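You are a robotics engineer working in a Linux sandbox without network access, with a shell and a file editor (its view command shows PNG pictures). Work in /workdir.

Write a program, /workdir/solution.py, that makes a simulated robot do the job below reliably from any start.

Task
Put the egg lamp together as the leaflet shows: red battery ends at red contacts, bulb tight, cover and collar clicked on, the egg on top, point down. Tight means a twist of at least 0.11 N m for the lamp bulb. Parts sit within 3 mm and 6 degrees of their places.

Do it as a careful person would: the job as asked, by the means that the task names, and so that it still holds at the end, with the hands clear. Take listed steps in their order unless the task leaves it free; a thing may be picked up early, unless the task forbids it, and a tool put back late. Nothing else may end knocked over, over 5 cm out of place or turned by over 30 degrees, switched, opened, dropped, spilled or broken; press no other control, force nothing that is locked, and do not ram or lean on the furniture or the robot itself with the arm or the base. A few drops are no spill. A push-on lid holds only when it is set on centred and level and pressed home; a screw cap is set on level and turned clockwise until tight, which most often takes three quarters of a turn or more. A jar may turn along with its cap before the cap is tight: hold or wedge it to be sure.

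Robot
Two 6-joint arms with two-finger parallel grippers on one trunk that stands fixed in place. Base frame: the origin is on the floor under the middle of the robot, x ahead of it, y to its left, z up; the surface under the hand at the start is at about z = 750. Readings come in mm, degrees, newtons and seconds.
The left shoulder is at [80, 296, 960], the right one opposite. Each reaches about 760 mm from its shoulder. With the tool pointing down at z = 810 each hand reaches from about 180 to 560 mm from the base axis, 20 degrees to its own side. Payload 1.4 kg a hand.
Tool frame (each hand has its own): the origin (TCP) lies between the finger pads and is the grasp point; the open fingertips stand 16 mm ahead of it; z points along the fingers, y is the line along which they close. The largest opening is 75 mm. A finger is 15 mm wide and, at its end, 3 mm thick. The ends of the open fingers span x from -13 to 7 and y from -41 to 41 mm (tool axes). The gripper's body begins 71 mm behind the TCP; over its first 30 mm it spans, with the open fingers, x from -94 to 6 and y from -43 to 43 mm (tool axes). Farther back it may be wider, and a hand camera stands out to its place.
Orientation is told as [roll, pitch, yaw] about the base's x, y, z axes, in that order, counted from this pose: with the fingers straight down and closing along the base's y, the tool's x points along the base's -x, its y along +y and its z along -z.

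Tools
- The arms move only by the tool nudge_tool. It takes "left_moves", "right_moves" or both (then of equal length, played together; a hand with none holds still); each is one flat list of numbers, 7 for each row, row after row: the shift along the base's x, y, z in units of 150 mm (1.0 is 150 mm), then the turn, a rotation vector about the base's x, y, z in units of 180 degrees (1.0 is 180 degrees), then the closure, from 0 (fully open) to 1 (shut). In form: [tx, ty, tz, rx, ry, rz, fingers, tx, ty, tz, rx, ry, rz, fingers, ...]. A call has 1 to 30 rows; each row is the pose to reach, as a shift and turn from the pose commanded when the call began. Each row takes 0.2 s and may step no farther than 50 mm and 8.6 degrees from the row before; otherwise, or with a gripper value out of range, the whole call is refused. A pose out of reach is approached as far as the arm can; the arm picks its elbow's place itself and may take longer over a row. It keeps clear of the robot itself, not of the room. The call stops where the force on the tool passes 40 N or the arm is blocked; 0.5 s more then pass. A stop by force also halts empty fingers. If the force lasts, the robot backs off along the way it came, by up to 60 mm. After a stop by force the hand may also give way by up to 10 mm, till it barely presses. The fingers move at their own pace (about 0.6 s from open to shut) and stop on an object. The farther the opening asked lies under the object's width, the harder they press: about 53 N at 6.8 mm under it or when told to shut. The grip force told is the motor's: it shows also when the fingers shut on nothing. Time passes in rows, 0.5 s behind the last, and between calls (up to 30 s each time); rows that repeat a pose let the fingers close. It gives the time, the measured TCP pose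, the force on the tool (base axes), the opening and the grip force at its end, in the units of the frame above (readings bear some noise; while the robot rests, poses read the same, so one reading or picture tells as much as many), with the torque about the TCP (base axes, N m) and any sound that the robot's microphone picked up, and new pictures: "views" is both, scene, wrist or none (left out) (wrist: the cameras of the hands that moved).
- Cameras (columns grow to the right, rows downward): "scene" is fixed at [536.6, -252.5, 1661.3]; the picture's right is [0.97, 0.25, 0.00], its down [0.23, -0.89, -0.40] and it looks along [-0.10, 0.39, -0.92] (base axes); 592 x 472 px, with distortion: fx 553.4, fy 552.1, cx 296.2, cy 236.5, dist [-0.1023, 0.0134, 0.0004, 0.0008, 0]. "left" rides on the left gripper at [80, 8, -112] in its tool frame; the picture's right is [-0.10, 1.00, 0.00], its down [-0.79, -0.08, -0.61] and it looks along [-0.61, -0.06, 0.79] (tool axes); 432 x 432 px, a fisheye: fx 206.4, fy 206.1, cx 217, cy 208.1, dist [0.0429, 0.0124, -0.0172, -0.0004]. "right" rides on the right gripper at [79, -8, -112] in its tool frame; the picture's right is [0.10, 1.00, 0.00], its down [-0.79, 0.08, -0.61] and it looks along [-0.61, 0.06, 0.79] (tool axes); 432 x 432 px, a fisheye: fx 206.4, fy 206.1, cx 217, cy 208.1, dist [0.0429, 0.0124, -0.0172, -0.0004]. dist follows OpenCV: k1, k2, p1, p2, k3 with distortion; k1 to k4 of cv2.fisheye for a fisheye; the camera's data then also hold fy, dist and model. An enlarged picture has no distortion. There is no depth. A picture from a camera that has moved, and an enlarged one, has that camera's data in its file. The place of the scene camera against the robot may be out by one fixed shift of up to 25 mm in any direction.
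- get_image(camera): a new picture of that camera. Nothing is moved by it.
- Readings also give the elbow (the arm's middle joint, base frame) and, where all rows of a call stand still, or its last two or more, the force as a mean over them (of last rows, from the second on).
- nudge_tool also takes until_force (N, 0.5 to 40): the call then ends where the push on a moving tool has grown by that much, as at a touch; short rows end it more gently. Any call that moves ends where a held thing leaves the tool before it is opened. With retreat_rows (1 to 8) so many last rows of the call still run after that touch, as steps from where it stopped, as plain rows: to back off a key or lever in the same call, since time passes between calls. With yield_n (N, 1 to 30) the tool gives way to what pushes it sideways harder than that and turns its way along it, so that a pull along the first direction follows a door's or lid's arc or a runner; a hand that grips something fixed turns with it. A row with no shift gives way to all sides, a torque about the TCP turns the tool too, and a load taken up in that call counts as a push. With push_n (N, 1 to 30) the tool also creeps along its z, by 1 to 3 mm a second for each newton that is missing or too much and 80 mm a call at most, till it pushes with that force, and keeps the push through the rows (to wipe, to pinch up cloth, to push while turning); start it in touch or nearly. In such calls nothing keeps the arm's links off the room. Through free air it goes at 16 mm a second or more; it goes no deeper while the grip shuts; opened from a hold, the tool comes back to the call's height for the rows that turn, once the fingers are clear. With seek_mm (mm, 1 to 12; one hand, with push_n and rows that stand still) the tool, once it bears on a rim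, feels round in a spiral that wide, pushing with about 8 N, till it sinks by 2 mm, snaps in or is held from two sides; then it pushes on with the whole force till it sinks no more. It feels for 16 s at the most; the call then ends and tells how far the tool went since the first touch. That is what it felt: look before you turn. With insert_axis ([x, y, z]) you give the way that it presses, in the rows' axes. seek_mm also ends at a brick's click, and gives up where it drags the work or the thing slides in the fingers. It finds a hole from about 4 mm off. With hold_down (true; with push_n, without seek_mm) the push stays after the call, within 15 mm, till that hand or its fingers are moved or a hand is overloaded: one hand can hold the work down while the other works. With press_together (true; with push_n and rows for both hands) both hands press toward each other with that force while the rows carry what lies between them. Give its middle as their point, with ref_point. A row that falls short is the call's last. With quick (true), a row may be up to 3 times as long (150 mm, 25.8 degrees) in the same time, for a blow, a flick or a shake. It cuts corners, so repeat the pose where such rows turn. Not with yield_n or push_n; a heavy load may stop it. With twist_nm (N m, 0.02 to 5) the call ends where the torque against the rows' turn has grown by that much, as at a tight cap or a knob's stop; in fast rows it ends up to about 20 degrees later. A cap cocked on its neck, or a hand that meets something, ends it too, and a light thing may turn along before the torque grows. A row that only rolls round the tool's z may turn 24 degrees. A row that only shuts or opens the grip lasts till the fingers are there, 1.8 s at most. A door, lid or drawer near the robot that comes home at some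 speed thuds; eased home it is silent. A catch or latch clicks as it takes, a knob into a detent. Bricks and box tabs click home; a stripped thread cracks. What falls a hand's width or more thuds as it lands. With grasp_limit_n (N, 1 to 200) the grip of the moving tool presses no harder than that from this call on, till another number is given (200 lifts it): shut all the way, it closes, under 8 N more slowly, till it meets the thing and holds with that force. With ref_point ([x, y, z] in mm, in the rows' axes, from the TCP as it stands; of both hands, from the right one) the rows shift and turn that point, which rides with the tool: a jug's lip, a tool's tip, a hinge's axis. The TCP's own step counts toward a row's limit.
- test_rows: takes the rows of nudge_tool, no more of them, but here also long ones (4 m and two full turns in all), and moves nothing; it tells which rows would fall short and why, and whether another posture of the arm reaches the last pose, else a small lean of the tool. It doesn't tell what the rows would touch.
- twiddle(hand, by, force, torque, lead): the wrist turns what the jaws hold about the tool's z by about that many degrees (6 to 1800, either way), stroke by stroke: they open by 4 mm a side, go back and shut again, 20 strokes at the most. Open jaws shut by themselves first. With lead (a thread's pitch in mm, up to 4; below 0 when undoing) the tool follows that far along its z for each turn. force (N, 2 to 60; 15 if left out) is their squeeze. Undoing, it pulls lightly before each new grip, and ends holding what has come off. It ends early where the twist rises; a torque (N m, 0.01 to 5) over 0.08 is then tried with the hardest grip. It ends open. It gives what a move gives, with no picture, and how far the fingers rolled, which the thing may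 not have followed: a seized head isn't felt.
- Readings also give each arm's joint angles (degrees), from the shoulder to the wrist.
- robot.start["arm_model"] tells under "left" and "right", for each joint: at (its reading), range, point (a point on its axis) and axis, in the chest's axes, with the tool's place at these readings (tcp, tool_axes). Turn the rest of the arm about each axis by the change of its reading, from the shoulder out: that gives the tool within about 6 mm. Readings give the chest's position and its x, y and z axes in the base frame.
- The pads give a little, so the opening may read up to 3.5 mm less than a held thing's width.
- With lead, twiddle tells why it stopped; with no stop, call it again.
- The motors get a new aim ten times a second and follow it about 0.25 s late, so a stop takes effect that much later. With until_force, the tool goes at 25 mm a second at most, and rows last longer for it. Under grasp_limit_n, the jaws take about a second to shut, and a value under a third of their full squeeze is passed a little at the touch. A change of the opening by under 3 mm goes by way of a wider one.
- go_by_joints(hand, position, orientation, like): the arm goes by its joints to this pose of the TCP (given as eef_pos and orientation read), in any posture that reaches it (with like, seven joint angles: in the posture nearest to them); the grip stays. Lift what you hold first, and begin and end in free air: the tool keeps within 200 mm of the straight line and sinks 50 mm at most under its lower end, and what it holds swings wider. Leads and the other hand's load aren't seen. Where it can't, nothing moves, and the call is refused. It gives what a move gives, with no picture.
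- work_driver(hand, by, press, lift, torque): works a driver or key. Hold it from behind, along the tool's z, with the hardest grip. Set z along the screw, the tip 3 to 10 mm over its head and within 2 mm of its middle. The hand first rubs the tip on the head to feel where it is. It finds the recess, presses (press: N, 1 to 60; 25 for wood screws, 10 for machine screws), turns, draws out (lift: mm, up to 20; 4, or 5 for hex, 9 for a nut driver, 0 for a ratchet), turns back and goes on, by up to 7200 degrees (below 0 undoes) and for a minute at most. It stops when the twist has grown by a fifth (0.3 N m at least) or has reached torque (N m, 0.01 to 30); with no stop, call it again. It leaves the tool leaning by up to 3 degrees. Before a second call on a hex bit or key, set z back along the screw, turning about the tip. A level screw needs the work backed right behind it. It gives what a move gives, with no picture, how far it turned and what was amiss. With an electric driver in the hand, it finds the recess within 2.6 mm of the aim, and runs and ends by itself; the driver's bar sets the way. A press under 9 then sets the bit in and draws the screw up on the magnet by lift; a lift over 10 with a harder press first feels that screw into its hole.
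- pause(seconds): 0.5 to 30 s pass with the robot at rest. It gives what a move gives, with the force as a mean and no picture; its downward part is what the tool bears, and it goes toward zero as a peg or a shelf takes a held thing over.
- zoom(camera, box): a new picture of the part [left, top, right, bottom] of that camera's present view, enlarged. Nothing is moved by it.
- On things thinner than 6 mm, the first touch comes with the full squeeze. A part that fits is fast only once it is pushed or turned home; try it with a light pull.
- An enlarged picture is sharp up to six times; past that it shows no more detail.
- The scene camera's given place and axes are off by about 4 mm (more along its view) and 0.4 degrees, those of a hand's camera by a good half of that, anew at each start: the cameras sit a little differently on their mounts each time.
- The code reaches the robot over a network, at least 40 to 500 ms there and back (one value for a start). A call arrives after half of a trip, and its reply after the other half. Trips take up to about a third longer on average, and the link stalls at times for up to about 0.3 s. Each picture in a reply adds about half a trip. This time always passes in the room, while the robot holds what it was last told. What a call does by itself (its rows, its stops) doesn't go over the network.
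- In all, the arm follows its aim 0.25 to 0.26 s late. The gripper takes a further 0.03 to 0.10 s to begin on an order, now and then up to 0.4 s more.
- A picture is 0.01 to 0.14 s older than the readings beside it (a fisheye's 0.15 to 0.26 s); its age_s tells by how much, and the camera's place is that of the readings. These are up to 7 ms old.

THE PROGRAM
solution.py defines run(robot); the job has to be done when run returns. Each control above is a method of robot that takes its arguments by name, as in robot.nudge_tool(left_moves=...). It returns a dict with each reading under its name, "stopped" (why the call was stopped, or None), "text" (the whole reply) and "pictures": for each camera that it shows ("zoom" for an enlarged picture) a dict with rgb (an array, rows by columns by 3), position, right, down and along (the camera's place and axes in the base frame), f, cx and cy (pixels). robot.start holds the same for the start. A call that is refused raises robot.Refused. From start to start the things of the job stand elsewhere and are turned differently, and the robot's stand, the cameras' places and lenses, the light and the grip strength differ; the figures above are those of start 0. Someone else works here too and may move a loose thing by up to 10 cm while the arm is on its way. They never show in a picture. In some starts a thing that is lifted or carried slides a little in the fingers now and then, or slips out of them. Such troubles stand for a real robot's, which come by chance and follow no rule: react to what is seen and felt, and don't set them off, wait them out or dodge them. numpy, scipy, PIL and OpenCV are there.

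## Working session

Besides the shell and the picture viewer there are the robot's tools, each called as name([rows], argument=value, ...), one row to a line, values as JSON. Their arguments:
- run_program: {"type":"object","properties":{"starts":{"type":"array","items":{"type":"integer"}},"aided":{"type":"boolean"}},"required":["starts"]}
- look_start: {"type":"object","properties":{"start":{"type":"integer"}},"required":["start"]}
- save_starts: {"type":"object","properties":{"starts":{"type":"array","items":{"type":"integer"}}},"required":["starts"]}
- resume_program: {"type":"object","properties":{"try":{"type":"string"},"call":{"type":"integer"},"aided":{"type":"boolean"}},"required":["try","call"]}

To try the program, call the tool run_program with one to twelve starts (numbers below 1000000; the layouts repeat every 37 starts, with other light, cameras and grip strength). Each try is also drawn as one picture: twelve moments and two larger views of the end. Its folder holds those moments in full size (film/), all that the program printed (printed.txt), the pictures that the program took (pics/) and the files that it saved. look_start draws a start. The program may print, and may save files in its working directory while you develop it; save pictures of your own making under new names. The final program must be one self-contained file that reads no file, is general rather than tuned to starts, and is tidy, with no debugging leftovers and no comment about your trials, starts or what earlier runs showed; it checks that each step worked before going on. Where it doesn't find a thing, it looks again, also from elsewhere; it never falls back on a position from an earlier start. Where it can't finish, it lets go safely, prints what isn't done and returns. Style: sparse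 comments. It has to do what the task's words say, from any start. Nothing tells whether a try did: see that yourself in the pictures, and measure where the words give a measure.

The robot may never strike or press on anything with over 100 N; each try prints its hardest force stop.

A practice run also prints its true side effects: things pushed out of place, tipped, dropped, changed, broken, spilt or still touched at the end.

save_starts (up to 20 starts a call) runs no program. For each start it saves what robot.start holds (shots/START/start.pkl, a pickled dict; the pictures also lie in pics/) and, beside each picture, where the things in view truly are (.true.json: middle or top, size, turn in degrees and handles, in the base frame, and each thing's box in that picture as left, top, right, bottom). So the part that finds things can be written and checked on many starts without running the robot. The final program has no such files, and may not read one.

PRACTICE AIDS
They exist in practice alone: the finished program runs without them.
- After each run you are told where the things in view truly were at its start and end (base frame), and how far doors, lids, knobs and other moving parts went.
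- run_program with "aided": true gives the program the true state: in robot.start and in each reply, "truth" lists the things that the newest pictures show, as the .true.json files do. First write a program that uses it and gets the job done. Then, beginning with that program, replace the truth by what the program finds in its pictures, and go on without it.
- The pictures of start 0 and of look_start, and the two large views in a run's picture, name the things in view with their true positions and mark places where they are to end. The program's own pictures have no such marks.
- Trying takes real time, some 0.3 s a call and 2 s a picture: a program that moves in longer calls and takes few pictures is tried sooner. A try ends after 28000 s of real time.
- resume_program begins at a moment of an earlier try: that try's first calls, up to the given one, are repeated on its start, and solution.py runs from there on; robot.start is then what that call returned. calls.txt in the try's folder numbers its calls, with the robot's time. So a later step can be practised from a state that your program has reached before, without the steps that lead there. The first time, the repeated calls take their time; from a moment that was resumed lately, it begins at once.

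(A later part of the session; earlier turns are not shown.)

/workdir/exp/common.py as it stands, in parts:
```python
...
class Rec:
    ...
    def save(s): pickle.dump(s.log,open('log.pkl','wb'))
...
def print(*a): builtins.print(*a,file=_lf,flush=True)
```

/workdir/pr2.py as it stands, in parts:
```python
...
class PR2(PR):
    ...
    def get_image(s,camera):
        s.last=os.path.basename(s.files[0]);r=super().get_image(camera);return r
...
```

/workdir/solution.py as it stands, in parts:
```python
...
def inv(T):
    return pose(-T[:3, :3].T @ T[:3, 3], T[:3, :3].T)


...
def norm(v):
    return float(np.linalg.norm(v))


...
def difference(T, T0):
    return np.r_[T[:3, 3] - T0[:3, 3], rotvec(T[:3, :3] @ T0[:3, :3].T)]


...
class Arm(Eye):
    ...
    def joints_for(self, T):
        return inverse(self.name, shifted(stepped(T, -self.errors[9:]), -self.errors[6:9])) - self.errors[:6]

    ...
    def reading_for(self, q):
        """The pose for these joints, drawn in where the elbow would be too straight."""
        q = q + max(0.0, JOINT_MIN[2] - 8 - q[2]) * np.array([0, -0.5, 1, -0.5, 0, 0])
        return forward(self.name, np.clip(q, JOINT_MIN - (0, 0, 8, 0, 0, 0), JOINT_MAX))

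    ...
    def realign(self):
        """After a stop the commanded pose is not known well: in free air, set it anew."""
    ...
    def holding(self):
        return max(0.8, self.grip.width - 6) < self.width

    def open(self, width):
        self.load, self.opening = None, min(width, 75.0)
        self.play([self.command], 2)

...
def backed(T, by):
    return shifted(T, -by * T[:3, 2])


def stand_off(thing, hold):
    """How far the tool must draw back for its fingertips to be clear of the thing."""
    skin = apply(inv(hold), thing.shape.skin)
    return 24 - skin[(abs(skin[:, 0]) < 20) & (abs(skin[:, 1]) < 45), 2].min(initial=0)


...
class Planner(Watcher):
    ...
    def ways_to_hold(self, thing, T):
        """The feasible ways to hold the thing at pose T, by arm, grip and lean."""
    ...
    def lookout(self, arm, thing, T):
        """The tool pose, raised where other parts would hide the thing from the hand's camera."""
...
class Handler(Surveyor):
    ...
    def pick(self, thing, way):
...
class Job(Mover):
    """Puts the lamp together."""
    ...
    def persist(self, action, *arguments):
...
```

View /workdir/tmp/rec_039.png

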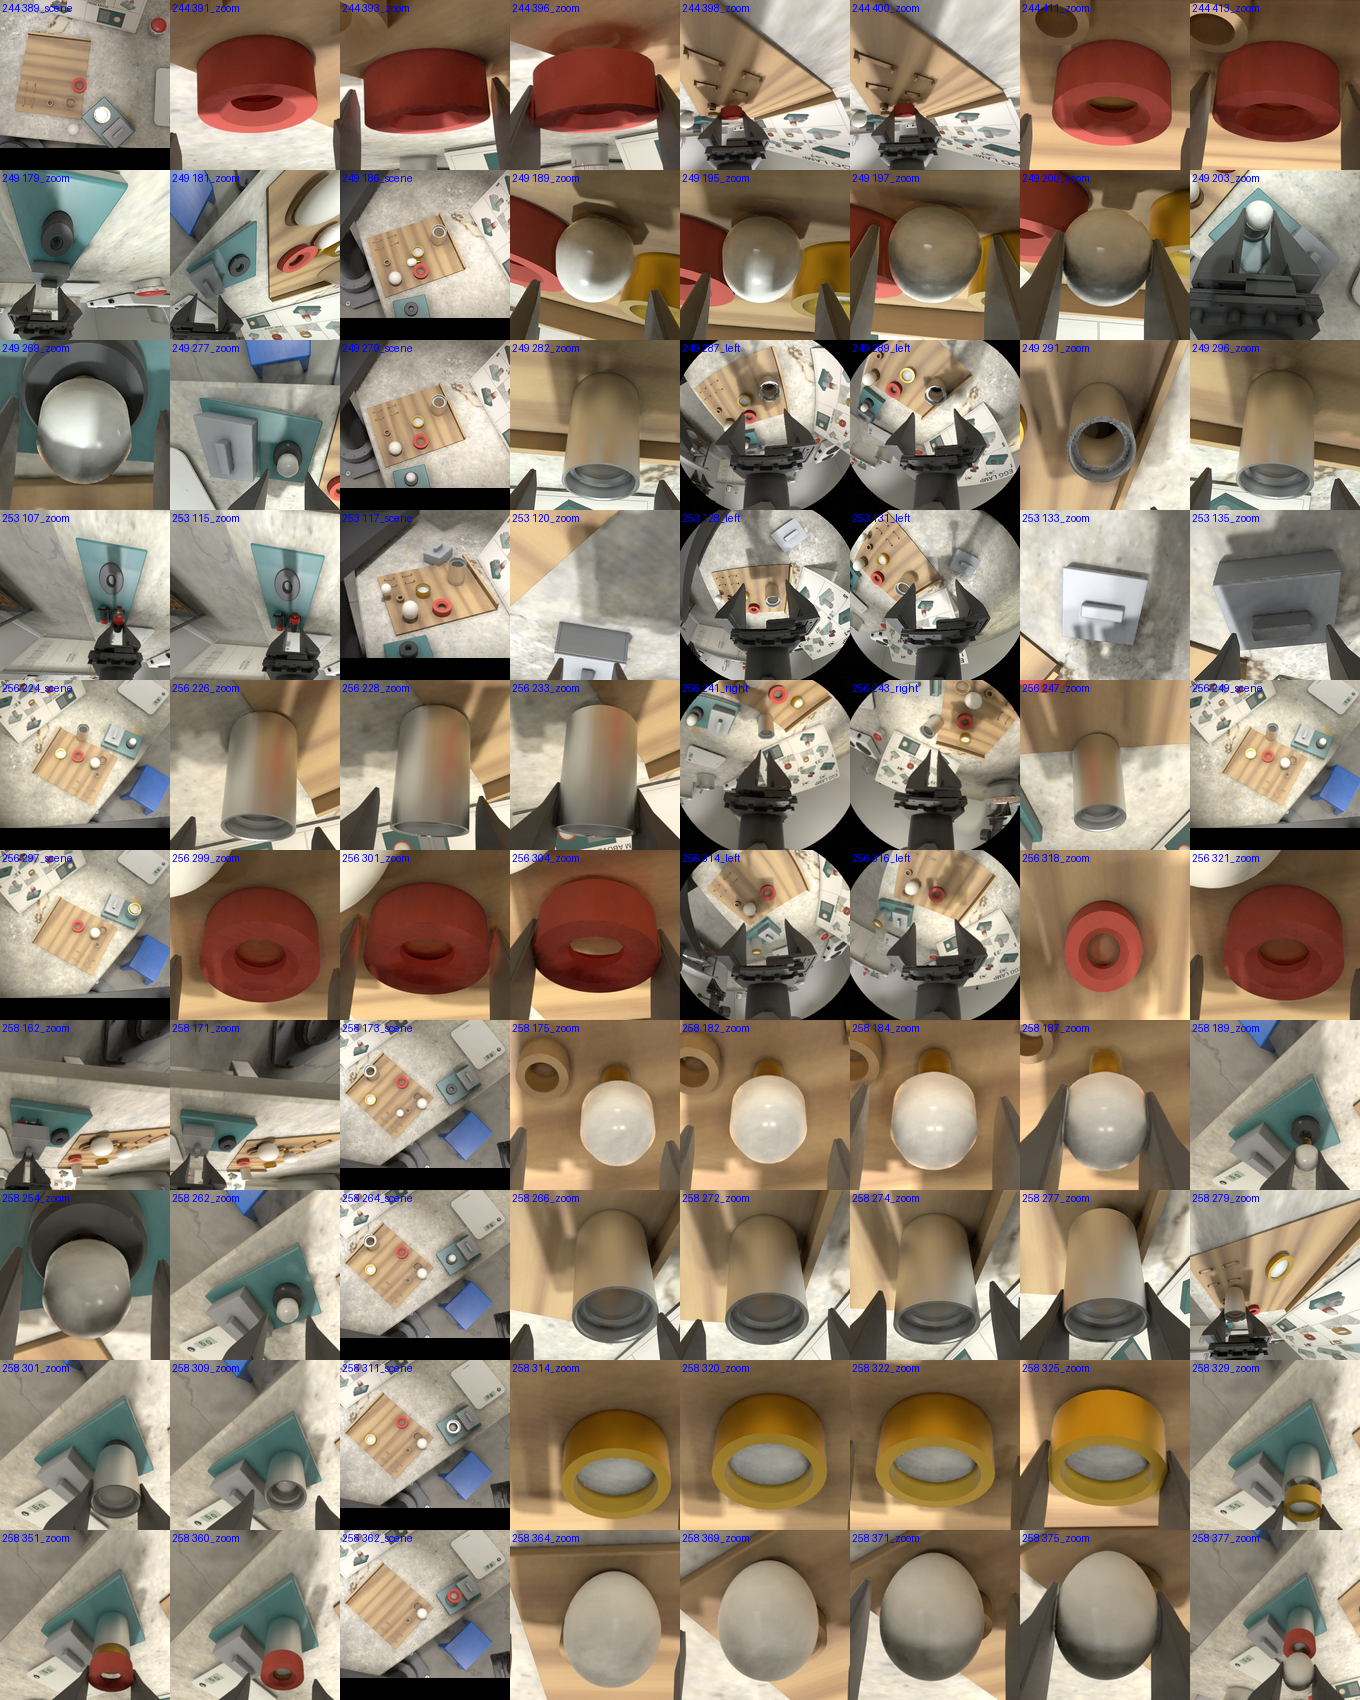

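View /workdir/tmp/end_039.png

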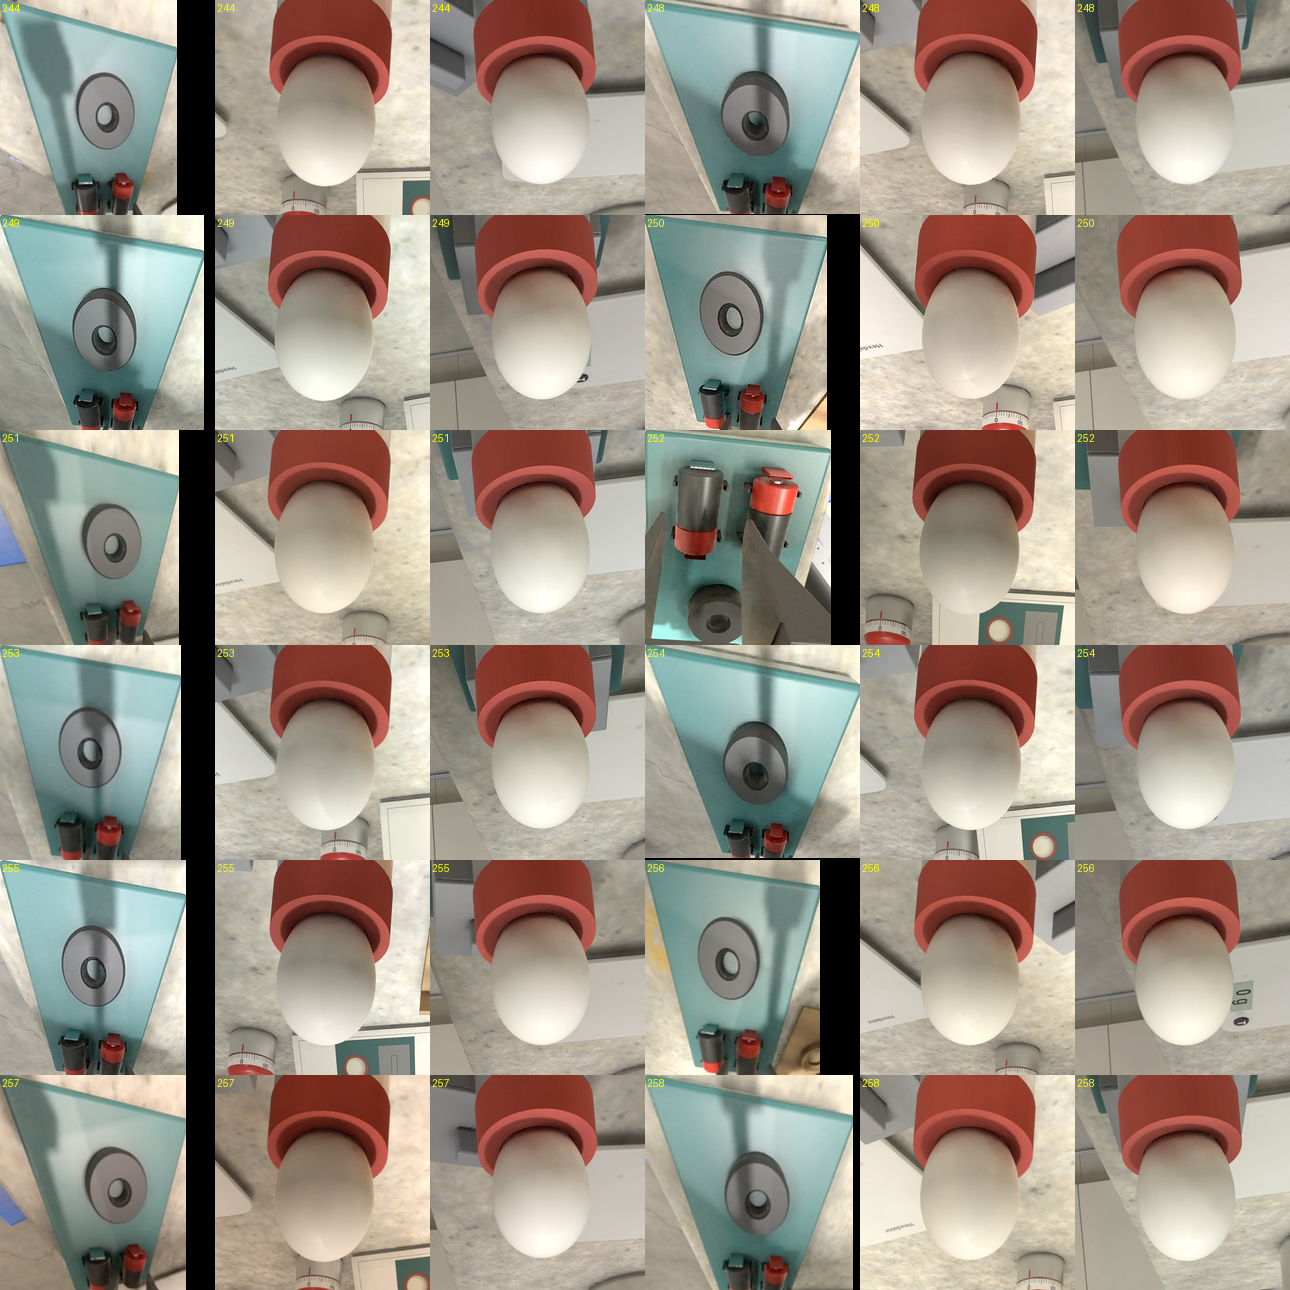

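```bash
cd /workdir && grep -n "def ways_to_hold" -A10 solution.py; grep -n "^Transfer\|^Stand" solution.py; grep -n "def fetch" -A32 solution.py; python3 - <<'E'
import glob,os
from PIL import Image, ImageDraw
d='runs/038_start244'
P=sorted(glob.glob(d+'/pics/*.png'))[3:];C=[l.split() for l in open(d+'/calls.txt')]
sh=[int(c[0]) for c in C if c[3] in('zoom','get_image')]
L=[(s,p) for s,p in zip(sh,P) if 'scene' in p];print([(s,os.path.basename(p)) for s,p in L])
W=Image.new('RGB',(5*280,250))
for k,(s,p) in enumerate(L[:5]):
    im=Image.open(p).crop((160,120,440,370));ImageDraw.Draw(im).text((2,2),'call %d'%s,fill='blue');W.paste(im,(280*k,0))
W.save('tmp/s244.png')
E
```

```text
1344:    def ways_to_hold(self, thing, T):
1345-        """The feasible ways to hold the thing at pose T, by arm, grip and lean."""
1346-        ways = {}
1347-        for arm, grip, lean in product((self.right, self.left), GRIPS[thing.name], range(-130, 131, 10)):
1348-            stand = self.best_stand(arm, thing, T, grip, [hold_pose(grip, lean, spin) for spin in grip.spins])
1349-            if stand:
1350-                ways[arm, grip, lean] = Transfer(stand.cost, arm, grip, stand)
1351-        return ways
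1352-
1353-    def raised(self, arm, T, level):
1354-        """The tool lifted to a level, and drawn in or tipped where it doesn't reach so high."""
1272:Stand = namedtuple("Stand", "cost hold opening")
1273:Transfer = namedtuple("Transfer", "cost arm grip pick")
1982:    def fetch(self, part, home):
1983-        """Take the part up in a grip in which it can be left at its home; returns the arm and its stand there."""
1984-        for _ in range(5):
1985-            for arm in self.laden():
1986-                stand = arm.load is part and self.leaving_stand(arm, self.base.T @ home)
1987-                if stand:
1988-                    return arm, stand
1989-                self.lay_aside(arm)
1990-            direct = transfer(self.ways_to_hold(part, part.T), self.ways_to_hold(part, self.base.T @ home))
1991-            if direct.cost > 6 and self.move_aside(part, self.base.T @ home, min(direct.cost, 90)):
1992-                continue
1993-            if direct.arm:
1994-                self.pick(part, direct)
1995-            elif not self.make_room(part):
1996-                break
1997-        raise Trouble("no hand can bring the %s to its place" % part.name, part)
1998-
1999-    def sits(self, part, home):
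2000-        """Whether the part was last seen in its place, as nearly as a picture can tell."""
2001-        if part not in self.mounted:
2002-            return False
2003-        seen, (sideways, high, lean) = self.mounted[part], SEEN_WITHIN.get(part.name, (4, 4, 5))
2004-        off = seen[:3, 3] - home[:3, 3]
2005-        lowest = -9 if part.name == "bulb" else -4
2006-        return norm(off[:2]) < sideways and lowest < off[2] < high and angle(seen[:3, 2], home[:3, 2]) < lean
2007-
2008-    def mount(self, part, home):
2009-        if not self.sits(part, home):
2010-            self.draw_base_near()
2011-            arm, stand = self.fetch(part, home)
2012-            self.use(arm)
2013-            self.sounds.clear()
2014-            self.set_down(arm, self.base, home, stand, RISE[part.name])
[(3, '004_scene.png'), (77, '101_scene.png'), (98, '125_scene.png'), (121, '151_scene.png'), (163, '197_scene.png'), (291, '334_scene.png'), (314, '358_scene.png'), (338, '383_scene.png')]
```

View /workdir/tmp/s244.png

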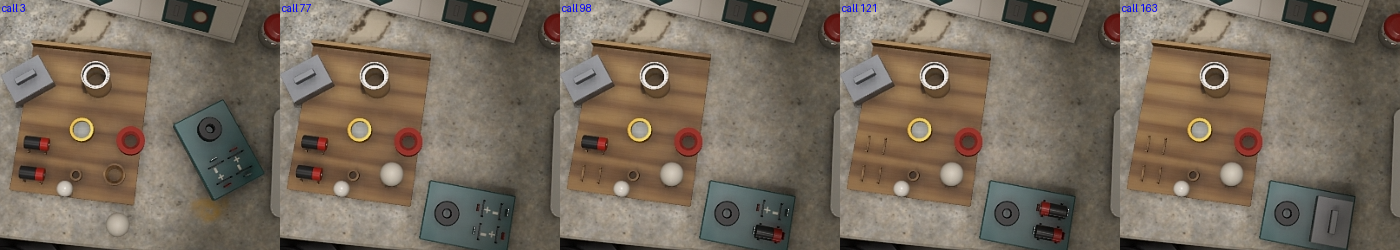

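```bash
cd /workdir && cat src/*.py > solution.py && cat >> solution.py <<'E'


def run(robot):
    import types
    np.set_printoptions(precision=1, suppress=True, linewidth=200)
    start = dict(robot.pause(seconds=0.5))
    start["pictures"] = {n: robot.get_image(camera=n)["pictures"][n] for n in ("left", "right", "scene")}
    class Proxy:
        def __getattr__(self, k):
            return start if k == "start" else getattr(robot, k)
    job = Job(Proxy())
    for arm in (job.left, job.right):
        arm.realign()
    job.persist(job.survey)
    collar, arm = job.parts[0], job.right
    def attempt():
        ways = [w for w in job.ways_to_hold(collar, collar.T).values() if w.arm is arm]
        near = lambda w: backed(collar.T @ w.pick.hold, stand_off(collar, w.pick.hold))
        eye = lambda w: (arm.reading_for(arm.joints_for(near(w))) @ arm.given_mount)[:3, 3]
        rise = lambda w: job.lookout(arm, collar, near(w))[2, 3] - near(w)[2, 3]
        for w in ways:
            print(round(w.cost, 1), eye(w), round(rise(w)))
        way = min(ways, key=lambda w: norm(eye(w) - (467, -64, 846)) + 500 * (rise(w) < 1))
        print("chosen", eye(way), rise(way))
        job.pick(collar, way)
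        print("held", arm.holding(), arm.width, "grasp error", difference(arm.grasp, inv(way.pick.hold)))
    plain = job.recover
    job.recover = lambda t: (print("TROUBLE", t), plain(t))
    job.persist(attempt)
E
```

```text
(no output)
```

resume_program(try="038_start244", call=77)

```text
start 244: the program ran to its end; ended at 334 s after 36 calls; force stops 0; side effects: candler collar is still touched; picture: runs/040_start244/film.png
truly, at the start (base frame, mm): egg lamp base middle [720.0, -93.0, 774.0], turned 77.0 degrees; battery middle [408.0, 105.0, 774.0], turned -47.0 degrees; battery middle [451.0, 146.0, 774.0], turned -47.0 degrees; lamp chimney middle [622.0, 165.0, 797.0], turned 19.0 degrees; lens middle [537.0, 110.0, 769.0], turned -47.0 degrees; white duck egg middle [475.0, -78.0, 781.0], turned 24.0 degrees; battery cover middle [516.0, 260.0, 784.0], turned -100.0 degrees; lamp bulb middle [440.0, 38.0, 784.0], turned -176.0 degrees; rubber collar middle [598.0, 32.0, 769.0], turned 60.0 degrees; lamp parts board middle [548.0, 128.0, 765.0], turned -47.0 degrees
truly, at the end (base frame, mm): egg lamp base middle [586.0, -154.0, 774.0], turned 129.0 degrees; battery middle [404.0, 109.0, 774.0], turned -48.0 degrees; battery middle [448.0, 150.0, 774.0], turned -48.0 degrees; lamp chimney middle [619.0, 165.0, 797.0], turned 18.0 degrees; lens middle [533.0, 112.0, 769.0], turned -48.0 degrees; white duck egg middle [526.0, 3.0, 790.0], turned 38.0 degrees; battery cover middle [515.0, 262.0, 784.0], turned -101.0 degrees; lamp bulb middle [435.0, 42.0, 784.0], turned -177.0 degrees; rubber collar middle [590.0, 32.0, 781.0], turned 59.0 degrees; lamp parts board middle [545.0, 129.0, 765.0], turned -48.0 degrees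; egg lamp leaflet middle [857.0, 281.0, 883.0], turned -55.0 degrees; kitchen scale middle [849.0, -240.0, 759.0], turned -45.0 degrees; wide aluminium pot middle [257.0, 805.0, 838.0], turned -45.0 degrees; boiled egg middle [411.0, 786.0, 840.0], turned -44.0 degrees; timer dial middle [976.0, 15.0, 798.0], turned to 0.0 degrees (shut 0.0, open 355.0); kitchen timer middle [976.0, 15.0, 767.0], turned -45.0 degrees
truly, parts that move: kitchen scale tare button slides from 0 (shut) to 2 (open) mm: -0 at the start, -0 to -0 on the way, -0 at the end; timer dial turns from 0 (shut) to 355 (open) degrees: 0 at the start, 0 to 0 on the way, 0 at the end
3.1 [461.2 -59.3 847.6] 75
chosen [461.2 -59.3 847.6] 75.0
held True 55.3 grasp error [ 2.1 -0.   1.5  0.3  0.4 -0.1]
```

```bash
cd /workdir && cp solution.py tmp/dbg_collar.py && cp tmp/final_039.py solution.py
```

```text
(no output)
```

```bash
cd /workdir && cmp solution.py runs/039_start258/solution.py && echo "identical to the tallied file"; python3 -m py_compile solution.py && head -16 solution.py; grep -n "print(\|truth\|pickle\|json\|imwrite" solution.py; awk 'length>120' solution.py | wc -l
```

```text
identical to the tallied file
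import math
from collections import namedtuple
from functools import lru_cache, partial
from itertools import product, takewhile

import cv2
import numpy as np
from scipy import linalg, ndimage
from scipy.spatial import ConvexHull
from scipy.spatial.transform import Rotation

UP = np.array([0.0, 0.0, 1.0])
FINGERS_DOWN = np.diag([-1.0, 1.0, -1.0])


# ---------------------------------------------------------------- frames
2099:        print("The lamp is put together.")
2102:        print("Not put in place: %s (%s)." % (", ".join(missing), trouble))
2108:        print("The hands are not clear: %s." % trouble)
0
```

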